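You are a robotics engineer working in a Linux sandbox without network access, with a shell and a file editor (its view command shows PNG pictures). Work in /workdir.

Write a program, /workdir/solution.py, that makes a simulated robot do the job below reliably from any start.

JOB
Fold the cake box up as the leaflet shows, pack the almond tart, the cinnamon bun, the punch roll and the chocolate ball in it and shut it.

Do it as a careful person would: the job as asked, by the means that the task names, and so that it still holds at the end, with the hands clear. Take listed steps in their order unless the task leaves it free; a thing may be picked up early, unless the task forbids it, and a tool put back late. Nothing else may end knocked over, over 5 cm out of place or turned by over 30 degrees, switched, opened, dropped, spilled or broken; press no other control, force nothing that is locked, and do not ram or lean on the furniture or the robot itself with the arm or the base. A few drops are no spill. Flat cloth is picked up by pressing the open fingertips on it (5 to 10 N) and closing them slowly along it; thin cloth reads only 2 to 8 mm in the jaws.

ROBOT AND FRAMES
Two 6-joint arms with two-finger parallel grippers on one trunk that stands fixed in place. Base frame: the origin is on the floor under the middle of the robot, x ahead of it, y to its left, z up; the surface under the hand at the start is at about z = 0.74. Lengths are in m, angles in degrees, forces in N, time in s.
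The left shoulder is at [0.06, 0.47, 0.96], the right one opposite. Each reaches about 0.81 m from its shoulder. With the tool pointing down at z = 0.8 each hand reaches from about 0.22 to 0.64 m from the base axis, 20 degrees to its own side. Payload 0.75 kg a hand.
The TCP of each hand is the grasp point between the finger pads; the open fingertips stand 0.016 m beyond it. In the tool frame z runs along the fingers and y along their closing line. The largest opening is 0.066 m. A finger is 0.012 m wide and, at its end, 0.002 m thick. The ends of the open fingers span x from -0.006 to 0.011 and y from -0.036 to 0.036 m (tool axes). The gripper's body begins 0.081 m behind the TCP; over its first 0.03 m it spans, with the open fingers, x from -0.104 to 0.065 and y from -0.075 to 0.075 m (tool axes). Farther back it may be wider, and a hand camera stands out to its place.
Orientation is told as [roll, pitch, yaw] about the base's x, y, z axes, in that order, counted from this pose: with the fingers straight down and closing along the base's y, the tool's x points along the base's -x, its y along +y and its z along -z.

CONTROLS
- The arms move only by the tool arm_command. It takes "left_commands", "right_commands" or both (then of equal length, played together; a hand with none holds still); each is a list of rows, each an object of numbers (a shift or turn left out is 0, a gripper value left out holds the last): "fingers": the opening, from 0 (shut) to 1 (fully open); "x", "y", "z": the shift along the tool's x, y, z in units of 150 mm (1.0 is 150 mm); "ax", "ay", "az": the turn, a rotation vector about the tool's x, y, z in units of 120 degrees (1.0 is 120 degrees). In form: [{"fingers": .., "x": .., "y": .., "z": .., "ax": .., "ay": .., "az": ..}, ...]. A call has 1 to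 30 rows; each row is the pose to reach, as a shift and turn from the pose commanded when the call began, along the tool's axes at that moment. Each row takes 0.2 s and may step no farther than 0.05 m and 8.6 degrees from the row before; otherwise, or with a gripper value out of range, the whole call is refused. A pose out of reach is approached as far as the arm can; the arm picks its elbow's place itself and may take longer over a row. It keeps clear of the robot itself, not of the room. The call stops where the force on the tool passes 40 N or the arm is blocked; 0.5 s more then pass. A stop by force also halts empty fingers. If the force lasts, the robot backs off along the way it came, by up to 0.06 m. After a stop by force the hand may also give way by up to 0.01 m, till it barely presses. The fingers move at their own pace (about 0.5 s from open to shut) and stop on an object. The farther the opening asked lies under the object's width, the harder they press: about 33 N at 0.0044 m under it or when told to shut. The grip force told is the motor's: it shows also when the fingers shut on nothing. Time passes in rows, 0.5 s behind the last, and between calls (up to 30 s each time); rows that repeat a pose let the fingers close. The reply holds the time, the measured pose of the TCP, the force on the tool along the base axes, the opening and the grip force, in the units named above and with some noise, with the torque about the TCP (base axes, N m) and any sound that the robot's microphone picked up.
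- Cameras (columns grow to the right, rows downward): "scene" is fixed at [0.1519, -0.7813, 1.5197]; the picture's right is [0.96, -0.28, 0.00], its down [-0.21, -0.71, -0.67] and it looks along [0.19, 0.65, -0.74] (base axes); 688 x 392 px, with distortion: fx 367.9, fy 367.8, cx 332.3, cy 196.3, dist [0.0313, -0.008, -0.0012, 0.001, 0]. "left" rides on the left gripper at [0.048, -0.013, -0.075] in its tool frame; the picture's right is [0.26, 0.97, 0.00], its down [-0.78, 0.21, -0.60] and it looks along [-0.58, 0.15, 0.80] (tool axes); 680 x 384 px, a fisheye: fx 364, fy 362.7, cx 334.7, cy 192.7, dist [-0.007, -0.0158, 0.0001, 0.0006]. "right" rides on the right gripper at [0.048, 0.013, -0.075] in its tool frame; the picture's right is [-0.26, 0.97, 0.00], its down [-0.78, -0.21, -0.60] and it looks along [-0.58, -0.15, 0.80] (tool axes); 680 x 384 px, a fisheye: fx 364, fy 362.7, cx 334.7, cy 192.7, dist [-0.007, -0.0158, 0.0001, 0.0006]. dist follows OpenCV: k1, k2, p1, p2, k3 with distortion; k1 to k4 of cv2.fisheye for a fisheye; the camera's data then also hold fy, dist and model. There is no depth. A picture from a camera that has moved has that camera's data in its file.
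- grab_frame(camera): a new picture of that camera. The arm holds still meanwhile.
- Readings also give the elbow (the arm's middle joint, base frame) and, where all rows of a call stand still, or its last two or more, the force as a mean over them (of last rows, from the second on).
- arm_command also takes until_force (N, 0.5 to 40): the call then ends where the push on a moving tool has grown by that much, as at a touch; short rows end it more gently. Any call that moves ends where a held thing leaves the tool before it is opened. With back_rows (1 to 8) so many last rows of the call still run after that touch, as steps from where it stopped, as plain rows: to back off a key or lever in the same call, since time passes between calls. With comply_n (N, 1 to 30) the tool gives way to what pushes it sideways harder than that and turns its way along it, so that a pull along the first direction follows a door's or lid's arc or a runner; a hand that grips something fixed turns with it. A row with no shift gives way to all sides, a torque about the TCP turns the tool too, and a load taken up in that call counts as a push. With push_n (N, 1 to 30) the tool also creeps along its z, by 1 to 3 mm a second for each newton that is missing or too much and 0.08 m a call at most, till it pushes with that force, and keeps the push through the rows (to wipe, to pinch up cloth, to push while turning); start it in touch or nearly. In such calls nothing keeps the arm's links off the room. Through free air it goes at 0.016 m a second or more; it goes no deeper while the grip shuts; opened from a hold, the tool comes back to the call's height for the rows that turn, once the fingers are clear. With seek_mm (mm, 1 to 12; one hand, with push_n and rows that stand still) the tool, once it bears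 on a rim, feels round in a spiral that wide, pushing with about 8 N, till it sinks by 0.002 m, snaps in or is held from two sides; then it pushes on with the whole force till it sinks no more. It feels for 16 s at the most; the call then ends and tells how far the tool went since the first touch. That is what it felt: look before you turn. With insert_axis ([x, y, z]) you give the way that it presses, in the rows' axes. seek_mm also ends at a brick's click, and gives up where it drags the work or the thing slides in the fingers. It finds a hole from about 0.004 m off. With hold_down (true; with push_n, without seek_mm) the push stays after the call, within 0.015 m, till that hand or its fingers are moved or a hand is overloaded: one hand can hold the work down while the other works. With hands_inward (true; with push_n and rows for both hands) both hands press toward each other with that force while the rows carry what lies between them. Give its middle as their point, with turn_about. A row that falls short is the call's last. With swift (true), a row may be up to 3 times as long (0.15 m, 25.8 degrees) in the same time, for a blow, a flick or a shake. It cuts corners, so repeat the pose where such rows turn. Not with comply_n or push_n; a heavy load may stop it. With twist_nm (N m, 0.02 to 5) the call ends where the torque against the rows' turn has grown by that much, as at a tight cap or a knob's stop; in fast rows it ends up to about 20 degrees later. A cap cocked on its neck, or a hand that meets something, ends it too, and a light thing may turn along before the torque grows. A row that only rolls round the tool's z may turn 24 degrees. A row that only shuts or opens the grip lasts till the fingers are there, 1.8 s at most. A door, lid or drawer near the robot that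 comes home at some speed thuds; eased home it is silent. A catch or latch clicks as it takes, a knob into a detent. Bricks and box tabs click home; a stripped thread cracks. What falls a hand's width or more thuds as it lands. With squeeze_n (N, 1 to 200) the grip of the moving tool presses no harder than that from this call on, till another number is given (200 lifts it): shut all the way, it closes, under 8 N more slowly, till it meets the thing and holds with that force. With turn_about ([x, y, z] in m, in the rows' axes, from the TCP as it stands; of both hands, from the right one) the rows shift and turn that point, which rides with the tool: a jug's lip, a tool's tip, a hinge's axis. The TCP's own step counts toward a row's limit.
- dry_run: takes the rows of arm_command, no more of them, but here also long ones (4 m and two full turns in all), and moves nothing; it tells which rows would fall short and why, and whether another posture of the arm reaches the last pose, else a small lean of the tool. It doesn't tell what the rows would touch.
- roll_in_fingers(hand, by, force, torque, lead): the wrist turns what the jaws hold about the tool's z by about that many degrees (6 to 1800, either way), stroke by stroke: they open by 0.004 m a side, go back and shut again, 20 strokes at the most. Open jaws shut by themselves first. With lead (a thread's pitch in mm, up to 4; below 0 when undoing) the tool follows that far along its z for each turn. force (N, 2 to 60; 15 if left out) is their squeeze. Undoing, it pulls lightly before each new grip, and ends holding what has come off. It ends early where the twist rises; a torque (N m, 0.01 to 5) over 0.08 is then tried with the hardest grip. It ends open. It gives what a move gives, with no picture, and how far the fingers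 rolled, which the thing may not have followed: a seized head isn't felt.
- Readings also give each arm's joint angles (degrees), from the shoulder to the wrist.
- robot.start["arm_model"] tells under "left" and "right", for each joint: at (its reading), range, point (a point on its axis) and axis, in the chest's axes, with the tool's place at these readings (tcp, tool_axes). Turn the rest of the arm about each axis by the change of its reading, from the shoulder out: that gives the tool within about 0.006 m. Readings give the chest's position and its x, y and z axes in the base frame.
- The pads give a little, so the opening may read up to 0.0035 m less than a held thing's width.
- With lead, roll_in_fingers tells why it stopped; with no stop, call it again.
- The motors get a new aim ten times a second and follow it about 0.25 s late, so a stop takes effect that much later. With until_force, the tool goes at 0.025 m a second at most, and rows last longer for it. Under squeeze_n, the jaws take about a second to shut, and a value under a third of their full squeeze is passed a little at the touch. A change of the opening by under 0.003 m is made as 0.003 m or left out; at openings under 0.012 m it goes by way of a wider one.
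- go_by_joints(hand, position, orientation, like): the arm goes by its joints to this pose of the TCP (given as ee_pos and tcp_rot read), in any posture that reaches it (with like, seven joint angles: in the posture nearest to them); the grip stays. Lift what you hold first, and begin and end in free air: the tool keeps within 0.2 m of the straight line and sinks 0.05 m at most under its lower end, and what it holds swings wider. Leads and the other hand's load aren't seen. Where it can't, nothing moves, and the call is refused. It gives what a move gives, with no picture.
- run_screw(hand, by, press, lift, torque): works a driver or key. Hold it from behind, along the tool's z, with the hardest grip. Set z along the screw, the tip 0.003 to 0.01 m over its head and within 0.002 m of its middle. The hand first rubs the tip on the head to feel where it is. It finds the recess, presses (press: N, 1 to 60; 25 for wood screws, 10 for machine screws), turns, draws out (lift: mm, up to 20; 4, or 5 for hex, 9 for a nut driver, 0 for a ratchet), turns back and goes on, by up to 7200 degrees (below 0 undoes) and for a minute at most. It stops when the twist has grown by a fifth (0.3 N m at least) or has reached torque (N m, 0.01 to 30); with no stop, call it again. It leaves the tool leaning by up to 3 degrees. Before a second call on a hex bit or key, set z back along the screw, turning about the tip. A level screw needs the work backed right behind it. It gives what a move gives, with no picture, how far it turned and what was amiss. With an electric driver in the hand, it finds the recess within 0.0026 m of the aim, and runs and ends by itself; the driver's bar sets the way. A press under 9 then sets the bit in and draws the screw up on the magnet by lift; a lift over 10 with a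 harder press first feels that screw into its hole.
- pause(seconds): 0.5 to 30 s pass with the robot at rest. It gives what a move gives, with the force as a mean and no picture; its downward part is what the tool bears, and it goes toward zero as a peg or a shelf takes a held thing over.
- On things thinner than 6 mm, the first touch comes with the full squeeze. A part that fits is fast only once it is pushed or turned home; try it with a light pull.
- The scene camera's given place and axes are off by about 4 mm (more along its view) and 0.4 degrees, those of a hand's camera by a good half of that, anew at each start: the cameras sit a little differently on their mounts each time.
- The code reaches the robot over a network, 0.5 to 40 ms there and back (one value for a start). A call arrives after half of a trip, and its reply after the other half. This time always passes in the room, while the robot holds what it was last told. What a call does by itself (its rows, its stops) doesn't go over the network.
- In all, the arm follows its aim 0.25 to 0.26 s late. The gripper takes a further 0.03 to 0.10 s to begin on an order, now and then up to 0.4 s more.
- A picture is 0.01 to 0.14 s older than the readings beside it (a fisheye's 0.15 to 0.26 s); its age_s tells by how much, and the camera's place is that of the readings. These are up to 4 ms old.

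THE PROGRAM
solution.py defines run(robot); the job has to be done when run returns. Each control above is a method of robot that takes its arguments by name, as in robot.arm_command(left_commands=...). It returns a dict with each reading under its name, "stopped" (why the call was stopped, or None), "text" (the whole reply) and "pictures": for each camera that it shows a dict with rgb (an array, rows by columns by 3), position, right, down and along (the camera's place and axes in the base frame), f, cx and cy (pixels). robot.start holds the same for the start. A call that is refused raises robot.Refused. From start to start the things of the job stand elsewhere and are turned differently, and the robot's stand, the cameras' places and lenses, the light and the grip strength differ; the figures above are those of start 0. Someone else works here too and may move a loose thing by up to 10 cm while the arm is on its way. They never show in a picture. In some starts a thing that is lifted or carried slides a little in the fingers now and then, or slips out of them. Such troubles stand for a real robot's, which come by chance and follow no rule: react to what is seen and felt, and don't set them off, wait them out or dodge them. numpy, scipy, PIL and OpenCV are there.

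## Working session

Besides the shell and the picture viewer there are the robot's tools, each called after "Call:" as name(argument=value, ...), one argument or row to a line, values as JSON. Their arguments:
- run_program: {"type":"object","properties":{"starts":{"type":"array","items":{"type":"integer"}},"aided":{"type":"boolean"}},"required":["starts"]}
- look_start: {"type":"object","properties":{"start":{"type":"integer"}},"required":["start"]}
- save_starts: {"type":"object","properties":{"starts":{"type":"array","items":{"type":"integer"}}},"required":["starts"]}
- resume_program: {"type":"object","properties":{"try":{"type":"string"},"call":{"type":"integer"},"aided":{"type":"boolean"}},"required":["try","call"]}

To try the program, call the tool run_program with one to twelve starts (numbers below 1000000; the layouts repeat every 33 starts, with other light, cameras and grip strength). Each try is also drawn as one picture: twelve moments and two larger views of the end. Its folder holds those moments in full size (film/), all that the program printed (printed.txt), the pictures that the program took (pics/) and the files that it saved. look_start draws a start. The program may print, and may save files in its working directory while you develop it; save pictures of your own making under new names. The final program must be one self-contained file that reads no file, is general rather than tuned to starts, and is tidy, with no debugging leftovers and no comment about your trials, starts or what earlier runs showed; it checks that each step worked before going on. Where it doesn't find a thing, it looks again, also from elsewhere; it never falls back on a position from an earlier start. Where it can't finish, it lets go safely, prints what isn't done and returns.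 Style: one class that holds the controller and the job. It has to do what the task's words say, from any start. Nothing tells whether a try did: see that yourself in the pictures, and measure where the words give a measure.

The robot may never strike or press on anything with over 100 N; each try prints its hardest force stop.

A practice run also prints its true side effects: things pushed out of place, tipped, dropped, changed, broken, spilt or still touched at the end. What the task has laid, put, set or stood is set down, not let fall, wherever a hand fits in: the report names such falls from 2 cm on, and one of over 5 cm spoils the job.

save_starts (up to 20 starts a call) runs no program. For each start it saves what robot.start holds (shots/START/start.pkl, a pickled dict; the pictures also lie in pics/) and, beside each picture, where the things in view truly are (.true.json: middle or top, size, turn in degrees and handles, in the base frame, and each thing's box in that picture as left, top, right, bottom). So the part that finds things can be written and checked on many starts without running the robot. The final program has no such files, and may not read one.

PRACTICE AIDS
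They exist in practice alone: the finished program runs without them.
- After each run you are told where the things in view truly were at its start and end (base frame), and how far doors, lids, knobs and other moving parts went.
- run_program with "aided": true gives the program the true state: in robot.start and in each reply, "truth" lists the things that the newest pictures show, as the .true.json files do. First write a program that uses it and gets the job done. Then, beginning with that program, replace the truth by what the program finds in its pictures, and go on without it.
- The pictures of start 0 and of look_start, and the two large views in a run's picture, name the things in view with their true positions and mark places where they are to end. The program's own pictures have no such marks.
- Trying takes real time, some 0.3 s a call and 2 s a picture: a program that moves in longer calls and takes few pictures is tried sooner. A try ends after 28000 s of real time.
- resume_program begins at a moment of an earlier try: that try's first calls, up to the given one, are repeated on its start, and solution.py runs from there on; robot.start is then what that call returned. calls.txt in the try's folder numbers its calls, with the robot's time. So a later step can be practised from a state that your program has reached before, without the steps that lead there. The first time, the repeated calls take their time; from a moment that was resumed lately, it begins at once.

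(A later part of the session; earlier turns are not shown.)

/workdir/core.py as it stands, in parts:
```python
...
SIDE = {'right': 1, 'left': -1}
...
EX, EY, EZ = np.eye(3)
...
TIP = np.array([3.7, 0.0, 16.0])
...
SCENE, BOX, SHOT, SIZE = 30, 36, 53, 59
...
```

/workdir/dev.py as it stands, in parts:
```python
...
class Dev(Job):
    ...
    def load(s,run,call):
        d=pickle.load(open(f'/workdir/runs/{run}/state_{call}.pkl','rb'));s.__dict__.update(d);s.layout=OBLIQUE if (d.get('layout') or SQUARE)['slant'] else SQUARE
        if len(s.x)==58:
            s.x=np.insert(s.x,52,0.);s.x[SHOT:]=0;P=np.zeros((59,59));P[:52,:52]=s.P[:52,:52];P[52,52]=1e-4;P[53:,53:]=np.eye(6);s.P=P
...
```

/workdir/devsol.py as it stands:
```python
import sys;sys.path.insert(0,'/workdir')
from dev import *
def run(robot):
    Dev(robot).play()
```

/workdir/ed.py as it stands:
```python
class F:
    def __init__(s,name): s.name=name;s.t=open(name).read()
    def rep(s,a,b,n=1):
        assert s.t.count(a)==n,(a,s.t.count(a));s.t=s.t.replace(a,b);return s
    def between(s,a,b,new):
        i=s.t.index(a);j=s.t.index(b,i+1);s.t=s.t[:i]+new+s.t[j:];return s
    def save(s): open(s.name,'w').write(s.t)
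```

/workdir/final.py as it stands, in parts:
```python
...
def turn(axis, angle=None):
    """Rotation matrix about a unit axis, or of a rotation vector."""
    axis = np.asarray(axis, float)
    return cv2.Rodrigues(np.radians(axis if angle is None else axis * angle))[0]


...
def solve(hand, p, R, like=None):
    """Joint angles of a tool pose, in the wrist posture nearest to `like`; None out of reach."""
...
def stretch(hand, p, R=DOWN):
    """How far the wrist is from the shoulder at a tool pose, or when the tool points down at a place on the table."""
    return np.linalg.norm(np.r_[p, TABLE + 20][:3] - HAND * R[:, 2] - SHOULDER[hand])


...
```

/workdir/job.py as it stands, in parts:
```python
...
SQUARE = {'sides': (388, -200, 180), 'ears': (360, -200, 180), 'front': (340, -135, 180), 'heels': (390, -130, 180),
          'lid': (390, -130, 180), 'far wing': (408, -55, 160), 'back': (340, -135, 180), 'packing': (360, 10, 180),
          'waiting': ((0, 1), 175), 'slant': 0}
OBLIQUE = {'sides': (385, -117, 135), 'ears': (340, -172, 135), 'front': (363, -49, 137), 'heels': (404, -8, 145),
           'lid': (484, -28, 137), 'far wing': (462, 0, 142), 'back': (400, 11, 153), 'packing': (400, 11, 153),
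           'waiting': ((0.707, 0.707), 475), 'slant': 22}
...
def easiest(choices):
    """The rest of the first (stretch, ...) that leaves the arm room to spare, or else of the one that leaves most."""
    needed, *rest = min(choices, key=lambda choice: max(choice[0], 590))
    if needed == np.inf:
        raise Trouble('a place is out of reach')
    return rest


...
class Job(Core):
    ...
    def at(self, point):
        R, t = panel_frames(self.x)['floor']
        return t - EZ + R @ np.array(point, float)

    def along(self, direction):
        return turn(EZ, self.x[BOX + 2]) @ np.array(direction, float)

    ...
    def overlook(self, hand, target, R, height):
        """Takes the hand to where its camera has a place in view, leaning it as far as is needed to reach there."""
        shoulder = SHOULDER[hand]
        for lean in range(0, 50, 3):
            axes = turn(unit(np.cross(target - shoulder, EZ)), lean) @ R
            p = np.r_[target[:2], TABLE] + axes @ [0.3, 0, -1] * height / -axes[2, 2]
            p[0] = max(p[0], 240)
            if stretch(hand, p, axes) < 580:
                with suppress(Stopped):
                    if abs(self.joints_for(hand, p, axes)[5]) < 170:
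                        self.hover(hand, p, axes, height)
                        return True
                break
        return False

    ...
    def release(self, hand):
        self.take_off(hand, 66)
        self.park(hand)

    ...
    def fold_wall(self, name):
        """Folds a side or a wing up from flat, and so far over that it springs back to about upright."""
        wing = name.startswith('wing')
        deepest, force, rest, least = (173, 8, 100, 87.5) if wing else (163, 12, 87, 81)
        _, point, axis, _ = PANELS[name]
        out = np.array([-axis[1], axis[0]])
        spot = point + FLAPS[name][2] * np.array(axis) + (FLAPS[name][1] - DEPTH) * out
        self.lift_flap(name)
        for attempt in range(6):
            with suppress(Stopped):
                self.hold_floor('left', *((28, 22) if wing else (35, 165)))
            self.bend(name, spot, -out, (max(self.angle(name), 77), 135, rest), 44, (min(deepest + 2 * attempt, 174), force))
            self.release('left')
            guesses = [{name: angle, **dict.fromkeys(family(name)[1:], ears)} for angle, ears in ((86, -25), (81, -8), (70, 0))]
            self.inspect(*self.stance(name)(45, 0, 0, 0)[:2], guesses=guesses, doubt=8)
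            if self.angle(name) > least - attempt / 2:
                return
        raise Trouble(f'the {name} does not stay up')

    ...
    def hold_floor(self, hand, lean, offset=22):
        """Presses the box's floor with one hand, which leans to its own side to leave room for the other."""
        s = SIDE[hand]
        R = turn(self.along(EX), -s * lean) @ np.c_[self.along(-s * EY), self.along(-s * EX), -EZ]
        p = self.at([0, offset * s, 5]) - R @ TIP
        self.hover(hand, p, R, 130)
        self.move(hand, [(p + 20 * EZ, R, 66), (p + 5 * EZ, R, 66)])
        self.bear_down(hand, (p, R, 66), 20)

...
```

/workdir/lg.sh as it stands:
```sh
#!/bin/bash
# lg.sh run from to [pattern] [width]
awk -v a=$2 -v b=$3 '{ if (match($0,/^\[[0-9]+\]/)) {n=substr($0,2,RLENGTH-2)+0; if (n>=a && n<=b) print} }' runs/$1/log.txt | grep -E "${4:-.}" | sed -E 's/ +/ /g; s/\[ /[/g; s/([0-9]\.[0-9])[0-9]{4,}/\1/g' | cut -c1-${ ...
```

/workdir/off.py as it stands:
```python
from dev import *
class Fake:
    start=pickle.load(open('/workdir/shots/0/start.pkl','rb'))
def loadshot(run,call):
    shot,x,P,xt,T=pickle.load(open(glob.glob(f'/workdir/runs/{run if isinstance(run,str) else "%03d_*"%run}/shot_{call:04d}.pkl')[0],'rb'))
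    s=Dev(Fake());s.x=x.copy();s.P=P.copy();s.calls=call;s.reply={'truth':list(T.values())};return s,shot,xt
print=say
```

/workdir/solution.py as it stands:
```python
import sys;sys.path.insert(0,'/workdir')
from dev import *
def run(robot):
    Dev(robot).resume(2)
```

```bash
cd /workdir && python3 - <<'E'
from ed import F
f=F('job.py')
f.rep('''        R = turn(self.along(EX), -s * lean) @ np.c_[self.along(-s * EY), self.along(-s * EX), -EZ]
        p = self.at([0, offset * s, 5]) - R @ TIP
''','''        R = turn(self.along(EX), -s * lean) @ np.c_[self.along(-s * EY), self.along(-s * EX), -EZ]
        poses = [(self.at([0, offset * s, 5]) - axes @ TIP, axes) for axes in (turn(EZ, -s * spin) @ R for spin in range(0, 76, 15))]
        p, R = easiest((stretch(hand, *pose), *pose) for pose in poses)
''')
f.rep('''            with suppress(Stopped):
                self.hold_floor('left', *((28, 22) if wing else (35, 165)))
''','''            if wing:
                self.hold_floor('left', 30)
''')
f.rep('''            self.release('left')
            guesses = [{name: angle''','''            if wing:
                self.release('left')
            guesses = [{name: angle''')
f.save()
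E
cat > t2.py <<'E'
from off import *
j=Dev(Fake())
for nm,L in (('sq',SQUARE),('ob',OBLIQUE)):
  for st,hand,lean,offset in (('lid','left',30,22),('far wing','left',30,22),('heels','left',35,22),('back','left',28,22),('front','right',*((22,48) if nm=='ob' else (35,22)))):
    j.x[BOX:BOX+3]=L[st];o=[]
    for spin in range(0,76,15):
        s=SIDE[hand]
        R = turn(EZ,-s*spin)@turn(j.along(EX), -s * lean) @ np.c_[j.along(-s * EY), j.along(-s * EX), -EZ]
        p = j.at([0, offset * s, 5]) - R @ TIP
        o.append((round(stretch(hand,p,R)),None if solve(hand,p,R) is None else np.int32(solve(hand,p,R)[3:]).tolist()))
    print(nm,st,o)
E
python3 t2.py
```

```text
sq lid [(573, [24, 45, 131]), (560, [14, 36, 152]), (555, [0, 33, -179]), (560, [-15, 36, -151]), (573, [-24, 45, -130]), (593, [-27, 59, -116])]
sq far wing [(562, [33, 55, 98]), (538, [33, 42, 110]), (520, [28, 32, 128]), (509, [14, 24, 155]), (507, [-7, 23, -168]), (515, [-24, 28, -136])]
sq heels [(560, [32, 38, 122]), (545, [22, 27, 144]), (540, [0, 23, -179]), (546, [-23, 28, -143]), (561, [-33, 39, -121]), (585, [-35, 54, -108])]
sq back [(555, [21, 40, 136]), (545, [10, 34, 159]), (543, [-4, 32, -171]), (550, [-17, 37, -145]), (564, [-24, 46, -125]), (585, [-27, 59, -111])]
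sq front [(339, [80, 28, 49]), (315, [105, 21, 40]), (300, [142, 16, 22]), (296, [10, -14, 173]), (305, [-125, 17, -31]), (324, [-94, 24, -45])]
ob lid [(653, None), (624, None), (597, [29, 65, 106]), (573, [28, 50, 117]), (554, [23, 38, 134]), (544, [11, 31, 159])]
ob far wing [(607, None), (578, [32, 65, 91]), (551, [33, 51, 101]), (529, [32, 38, 115]), (513, [25, 28, 135]), (505, [8, 23, 166])]
ob heels [(559, [38, 65, 77]), (527, [43, 51, 83]), (498, [48, 37, 91]), (475, [50, 25, 102]), (461, [42, 13, 124]), (457, [-10, 8, -166])]
ob back [(528, [33, 55, 84]), (503, [35, 43, 95]), (481, [35, 32, 109]), (466, [29, 23, 130]), (459, [10, 17, 164]), (460, [-16, 18, -153])]
ob front [(388, [-13, 15, -157]), (395, [-29, 20, -125]), (408, [-34, 27, -105]), (426, [-34, 36, -91]), (447, [-31, 44, -79]), (469, [-27, 52, -68])]
```

Call:
resume_program(
  try="099_start129",
  call=799,
  aided=true,
)

```text
start 129: the program ran to its end; ended at 1401 s after 257 calls; force stops 0; side effects: none; picture: runs/101_start129/film.png
truly, at the start (base frame, m): cake box middle [0.333, -0.13, 0.741], turned 138.0 degrees; almond tart middle [0.466, -0.026, 0.754], turned -95.0 degrees; cake box inside top [0.332, -0.131, 0.742], turned 138.0 degrees; cinnamon bun middle [0.573, -0.009, 0.753], turned -43.0 degrees; punch roll middle [0.678, 0.13, 0.752], turned 117.0 degrees; chocolate ball middle [0.542, 0.1, 0.756], turned -70.0 degrees; cake box left side middle [0.414, -0.203, 0.741], turned to 0.0 degrees (shut 90.0, open 0.0); cake box left back ear middle [0.339, -0.286, 0.741], turned to 0.0 degrees (shut 90.0, open 0.0); cake box left front ear middle [0.49, -0.118, 0.741], turned to 0.0 degrees (shut 90.0, open 0.0); cake box back wall middle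 [0.257, -0.214, 0.741], turned to -0.0 degrees (shut 90.0, open 0.0); cake box front wall middle [0.409, -0.046, 0.741], turned to -0.0 degrees (shut 90.0, open 0.0); cake box leaflet middle [0.557, -0.321, 0.873], turned -135.0 degrees; cake box wall top middle [0.428, -0.025, 0.741], turned to 0.0 degrees (shut 90.0, open 0.0); cake box right side middle [0.252, -0.056, 0.741], turned to -0.0 degrees (shut 90.0, open 0.0); cake box right front ear middle [0.328, 0.028, 0.741], turned to -0.0 degrees (shut 90.0, open 0.0); cake box inner wall middle [0.447, -0.004, 0.741], turned to 0.0 degrees (shut 90.0, open 0.0)
truly, at the end (base frame, m): cake box middle [0.447, 0.01, 0.741], turned 141.0 degrees; almond tart middle [0.565, 0.293, 0.752], turned -96.0 degrees; cake box inside top [0.446, 0.009, 0.742], turned 141.0 degrees; cinnamon bun middle [0.586, 0.234, 0.753], turned -43.0 degrees; punch roll middle [0.514, 0.213, 0.753], turned 147.0 degrees; chocolate ball middle [0.558, 0.143, 0.756], turned -69.0 degrees; cake box lid flap middle [0.247, -0.236, 0.76], turned to 57.6 degrees (shut 90.0, open 0.0); cake box left lid wing middle [0.366, -0.215, 0.762], turned to 92.3 degrees (shut 90.0, open 0.0); cake box leaflet middle [0.558, -0.322, 0.873], turned -134.0 degrees; cake box lid middle [0.307, -0.163, 0.741], turned to -0.0 degrees (shut 90.0, open 0.0); cake box right lid wing middle [0.242, -0.115, 0.762], turned to 90.3 degrees (shut 90.0, open 0.0); cake box right front ear middle [0.459, 0.11, 0.767], turned to 89.6 degrees (shut 90.0, open 0.0); cake box left back ear middle [0.437, -0.089, 0.766], turned to 92.4 degrees (shut 90.0, open 0.0); cake box right side middle [0.382, 0.063, 0.767], turned to 90.3 degrees (shut 90.0, open 0.0)
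truly, parts that move: cake box left side turns from 90 (shut) to 0 (open) degrees: 0 at the start, 0 to 90.7 on the way, 90.6 at the end; cake box left back ear turns from 90 (shut) to 0 (open) degrees: 0 at the start, 0 to 92.8 on the way, 92.4 at the end; cake box left front ear turns from 90 (shut) to 0 (open) degrees: 0 at the start, 0 to 0 on the way, 0 at the end; cake box back wall turns from 90 (shut) to 0 (open) degrees: -0 at the start, -3 to 0.3 on the way, 0 at the end; cake box front wall turns from 90 (shut) to 0 (open) degrees: -0 at the start, -0 to 89.5 on the way, 89.5 at the end; cake box wall top turns from 90 (shut) to 0 (open) degrees: 0 at the start, 0 to 90.5 on the way, 89 at the end; cake box right side turns from 90 (shut) to 0 (open) degrees: -0 at the start, -0 to 91.3 on the way, 90.3 at the end; cake box right front ear turns from 90 (shut) to 0 (open) degrees: -0 at the start, -0 to 89.6 on the way, 89.6 at the end
resuming (np.float64(0.0007000000000000339), '099_start129', 799, 'lid_flap_up')
```

```bash
cd /workdir && ./lg.sh 101_start129 894 1060 'bent|loose|lagged|flat|again|NEAR|STOP|see|pinched|carried' 220 | sed -E 's/flap 5[0-9] side.*heel- 9[0-9]//'; cat > t3.py <<'E'
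import pickle,glob,sys
last=None
for f in sorted(glob.glob(f'runs/{sys.argv[1]}/shot_*.pkl')):
    T=pickle.load(open(f,'rb'))[4]
    t=T.get('cake box leaflet')
    if t:
        v=(t['centre'],t['yaw'])
        if v!=last: print(f[-8:-4],v,'prev seen',seen if last else '')
        last=v;seen=f[-8:-4]
E
python3 t3.py 101_start129; python3 t3.py 099_start129
```

```text
[895] again: tips [67.5 243.9 19.6] [66.7 243.9 18.8] op 1.1 g 22.9 F [-5. -8. -8.] | box [495.2 -23.5 142.5] 0 front 90 top 89 inner 90 lid -3  wing+ 130
[904] see right 0.98 box [496.6 -24.7 141.6] err [2.8 -2.3 -0.2] {'wing+': (92, 91)} [279.6, 309.6, 279.6]
[909] pinched: tips [80.8 40.5 34.5] [79.9 40.5 34.5] op 0.9 g 22.8 F [1. 1. -0.] | box [492.2 -23.3 141.9] 1 front 90 top 89 inner 90 side+ 90 side- 91 ear+ 90 heel+ 92 heel- 92 wing+ 91
[910] carried: tips [81.1 40.7 33.9] [80.2 40.7 33.9] op 0.9 g 22.9 F [-1. 13. 1.] | box [457.5 1.7 142. ] 1 front 90 top 89 inner 90 side+ 90 side- 91 ear+ 90 heel+ 92 heel- 92 wing+ 91
[915] see right 0.98 box [461.2 1.9 141.7] err [3.8 0.5 -0.2] {} 
[918] see right 0.99 box [461.5 -1.1 141.5] err [3.8 -2.6 -0.3] {'wing-': (2, 0)} 
[921] see right 0.92 box [461.3 -1.2 141.6] err [3.7 -2.7 -0.2] {} 
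[927] NEAR leaflet right (29, 22.0, -75.0, -72.0)
[941] see right 1.00 box [460.9 -1.7 141.4] err [4.1 -2.5 -0.4] {'wing-': (3, 0)} [204.8, 202.8, 186.8, 170.8, 60.8, 66.8, 66.8]
[944] see right 0.92 box [460.7 -1.7 141.4] err [3.9 -2.5 -0.3] {} 
[950] NEAR leaflet right (29, 22.0, -75.0, -72.0)
[951] NEAR leaflet right (27, 22.0, -75.0, -72.0)
[952] NEAR leaflet right (26, 22.0, -75.0, -72.0)
[953] NEAR leaflet right (29, 22.0, -75.0, -72.0)
[966] see right 0.96 box [459.1 -2.7 141.5] err [3.7 -3.1 -0.3] {'wing-': (7, 5)} [210.8, 208.8, 184.8, 152.8, 82.8, 100.8, 96.8]
[969] see right 0.69 box [459.1 -2.5 141.6] err [3.7 -2.9 -0.3] {} 
[989] see right 0.91 box [455.3 3. 140.7] err [3.9 -1.8 -0.2] {'wing-': (22, 24)} [142.8, 142.8, 154.8, 160.8, 94.8, 74.8, 70.8]
[1011] see right 0.93 box [454.8 2.8 140.5] err [3.7 -2.2 -0.3] {'wing-': (40, 41)} [114.8, 126.8, 212.8, 210.8, 210.8, 206.8, 132.8]
[1031] see right 1.00 box [451.4 7.8 140.3] err [4.3 -1.6 -0.4] {'wing-': (69, 69)} [50.8, 50.8, 50.8, 52.8, 170.8, 172.8, 172.8]
[1040] pinched: tips [-89.1 235.7 29.1] [-90. 235.7 28.9] op 0.9 g 23.0 F [2. 4. 3.] | box [446.9 9.9 140.8] 0 front 90 top 90 inner 90  wing- 77
[1041] bent: tips [-62.9 236.1 21.1] [-63.6 236.1 21.8] op 0.9 g 23.2 F [-2. 5. 5.] | box [446.9 9.9 140.8] 0 front 90 top 90 inner 90  wing- 135
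[1042] loose: tips [-54.2 235.7 11.8] [-58.9 235.7 15.7] op 6.1 g 6.6 F [-1. -5. 2.] | box [446.9 9.9 140.8] 0 front 90 top 90 inner 90  wing- 151
[1043] lagged: tips [-31. 238.3 8.9] [-61.9 238.6 12.2] op 31.0 g 1.5 F [-2. 0. -2.] | box [446.9 9.9 140.8] 0 front 90 top 90 inner 90  wing- 156
[1044] flat 12: tips [-23.7 237. 5.9] [-58.1 237.4 6.1] op 34.4 g 0.7 F [-1. 8. 13.] | box [446.9 9.9 140.8] 0 front 90 top 90 inner 90  wing+ 90 wing- 172
[1046] again: tips [-60.3 238.1 21.5] [-61.8 238.1 23. ] op 2.1 g 5.1 F [2. -4. -0.] | box [447. 10.1 140.9] 0 front 90 top 90 inner 90  wing- 135
[1055] see right 0.99 box [450.6 8.3 140.8] err [3.5 -2.2 -0.1] {'wing-': (94, 92)} [192.0, 196.0, 200.0]
0813 ([0.557, -0.321, 0.873], -135.0) prev seen 
0904 ([0.558, -0.322, 0.873], -134.0) prev seen 0880
0001 ([0.557, -0.321, 0.873], -135.0) prev seen 
0894 ([0.562, -0.325, 0.873], -133.0) prev seen 0877
0914 ([0.566, -0.327, 0.873], -132.0) prev seen 0894
```

```bash
cd /workdir && ./lg.sh 101_start129 878 904 . 220 | sed -E 's/flap 5[0-9] side.*heel- 9[0-9]//'; for d in runs/099_* runs/093_* runs/092_*; do echo -n "$d: "; python3 t3.py ${d#runs/} | tail -n +2 | tr '\n' ' '; echo; done; grep -h NEAR runs/09[239]_*/log.txt | sed -E 's/\[[0-9]+\] //' | sort -t'(' -k2 -n | uniq -c | head -12
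```

```text
[880] see right 0.91 box [492.8 -34.6 139.2] err [2.3 -1.5 0. ] {'wing+': (69, 69)} [203.6, 201.6, 209.6, 227.6, 241.6, 269.6, 269.6]
[889] pinched: tips [84.4 239.1 29.6] [83.6 239.1 29.8] op 0.9 g 22.8 F [2. -2. -0.] | box [493. -31.5 139.2] 2 front 90 top 90 inner 91  wing+ 76
[890] bent: tips [58.7 237.6 22.6] [58.1 237.6 21.9] op 0.9 g 23.0 F [4. 3. 5.] | box [492.8 -31.7 139.3] 1 front 90 top 90 inner 90  wing+ 134
[891] loose: tips [54. 237.6 15.6] [49.3 237.6 11.7] op 6.1 g 6.0 F [-2. -5. 4.] | box [492.8 -31.7 139.3] 0 front 90 top 90 inner 90  wing+ 150
[892] lagged: tips [60.6 241.3 12.7] [29.7 241.6 9.3] op 31.0 g 1.3 F [1. -7. -2.] | box [493.6 -32. 139.7] 0 front 90 top 90 inner 90  wing+ 148
[893] flat 12: tips [58.5 241.1 5.4] [23.9 241.4 5.4] op 34.6 g 0.7 F [1. -2. 14.] | box [493.9 -32.1 139.9] 0 front 90 top 90 inner 90  wing+ 172
[895] again: tips [67.5 243.9 19.6] [66.7 243.9 18.8] op 1.1 g 22.9 F [-5. -8. -8.] | box [495.2 -23.5 142.5] 0 front 90 top 89 inner 90 lid -3  wing+ 130
[904] see right 0.98 box [496.6 -24.7 141.6] err [2.8 -2.3 -0.2] {'wing+': (92, 91)} [279.6, 309.6, 279.6]
runs/099_start116: 
runs/099_start117: 
runs/099_start118: 
runs/099_start120: 
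runs/099_start123: 
runs/099_start124: 
runs/099_start125: 
runs/099_start126: 
runs/099_start127: 
runs/099_start129: 0894 ([0.562, -0.325, 0.873], -133.0) prev seen 0877 0914 ([0.566, -0.327, 0.873], -132.0) prev seen 0894 
runs/099_start130: 
runs/099_start131: 
runs/093_start34: 
runs/093_start37: 
runs/093_start39: 
runs/093_start40: 
runs/093_start41: 
runs/093_start43: 
runs/093_start44: 
runs/093_start45: 
runs/093_start46: 
runs/093_start48: 
runs/093_start68: 
runs/093_start96: 0282 ([0.557, -0.322, 0.873], -135.0) prev seen 0154 0824 ([0.564, -0.326, 0.873], -133.0) prev seen 0804 0841 ([0.565, -0.327, 0.873], -133.0) prev seen 0824 
runs/092_start35: 
runs/092_start36: 
runs/092_start38: 
runs/092_start42: 
runs/092_start47: 
runs/092_start53: 
runs/092_start55: 
runs/092_start56: 0806 ([0.558, -0.345, 0.873], -144.0) prev seen 0789 
runs/092_start62: 0349 ([0.756, -0.142, 0.873], -83.0) prev seen 0081 
runs/092_start63: 0299 ([0.557, -0.322, 0.873], -135.0) prev seen 0175 
      2 NEAR leaflet right (13, -22.0, -75.0, -72.0)
      1 NEAR leaflet right (13, 22.0, -75.0, -72.0)
      1 NEAR leaflet right (15, -22.0, -75.0, -72.0)
      1 NEAR leaflet right (16, 22.0, -75.0, -72.0)
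      1 NEAR leaflet right (17, -22.0, -75.0, -72.0)
      2 NEAR leaflet right (17, 22.0, -75.0, -72.0)
      1 NEAR leaflet right (18, -22.0, -75.0, -72.0)
      1 NEAR leaflet right (18, 22.0, -75.0, -72.0)
      2 NEAR leaflet right (19, -104.0, 28.0, -81.0)
      2 NEAR leaflet right (19, -22.0, -75.0, -72.0)
      1 NEAR leaflet right (19, 22.0, -75.0, -72.0)
      2 NEAR leaflet right (20, -22.0, -75.0, -72.0)
```

```bash
cd /workdir && python3 - <<'E'
from ed import F
f=F('job.py')
f.rep('''        R = turn(self.along(EX), -s * lean) @ np.c_[self.along(-s * EY), self.along(-s * EX), -EZ]
        poses = [(self.at([0, offset * s, 5]) - axes @ TIP, axes) for axes in (turn(EZ, -s * spin) @ R for spin in range(0, 76, 15))]
        p, R = easiest((stretch(hand, *pose), *pose) for pose in poses)
''','''
        def swung(spin):
            axes = turn(EZ, self.x[BOX + 2] - s * spin) @ turn(EX, -s * lean) @ np.c_[-s * EY, -s * EX, -EZ]
            place = self.at(turn(EZ, -s * spin) @ [0, s * (offset + spin / 3), 5]) - axes @ TIP
            return stretch(hand, place, axes), place, axes
        p, R = easiest(map(swung, range(0, 61, 15)))
''')
f.save()
E
cp devsol.py solution.py; cp job.py job_v18.py; cp core.py core_v18.py; rm -f runs/09[0-2]_*/shot_*.pkl
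```

```text
(no output)
```

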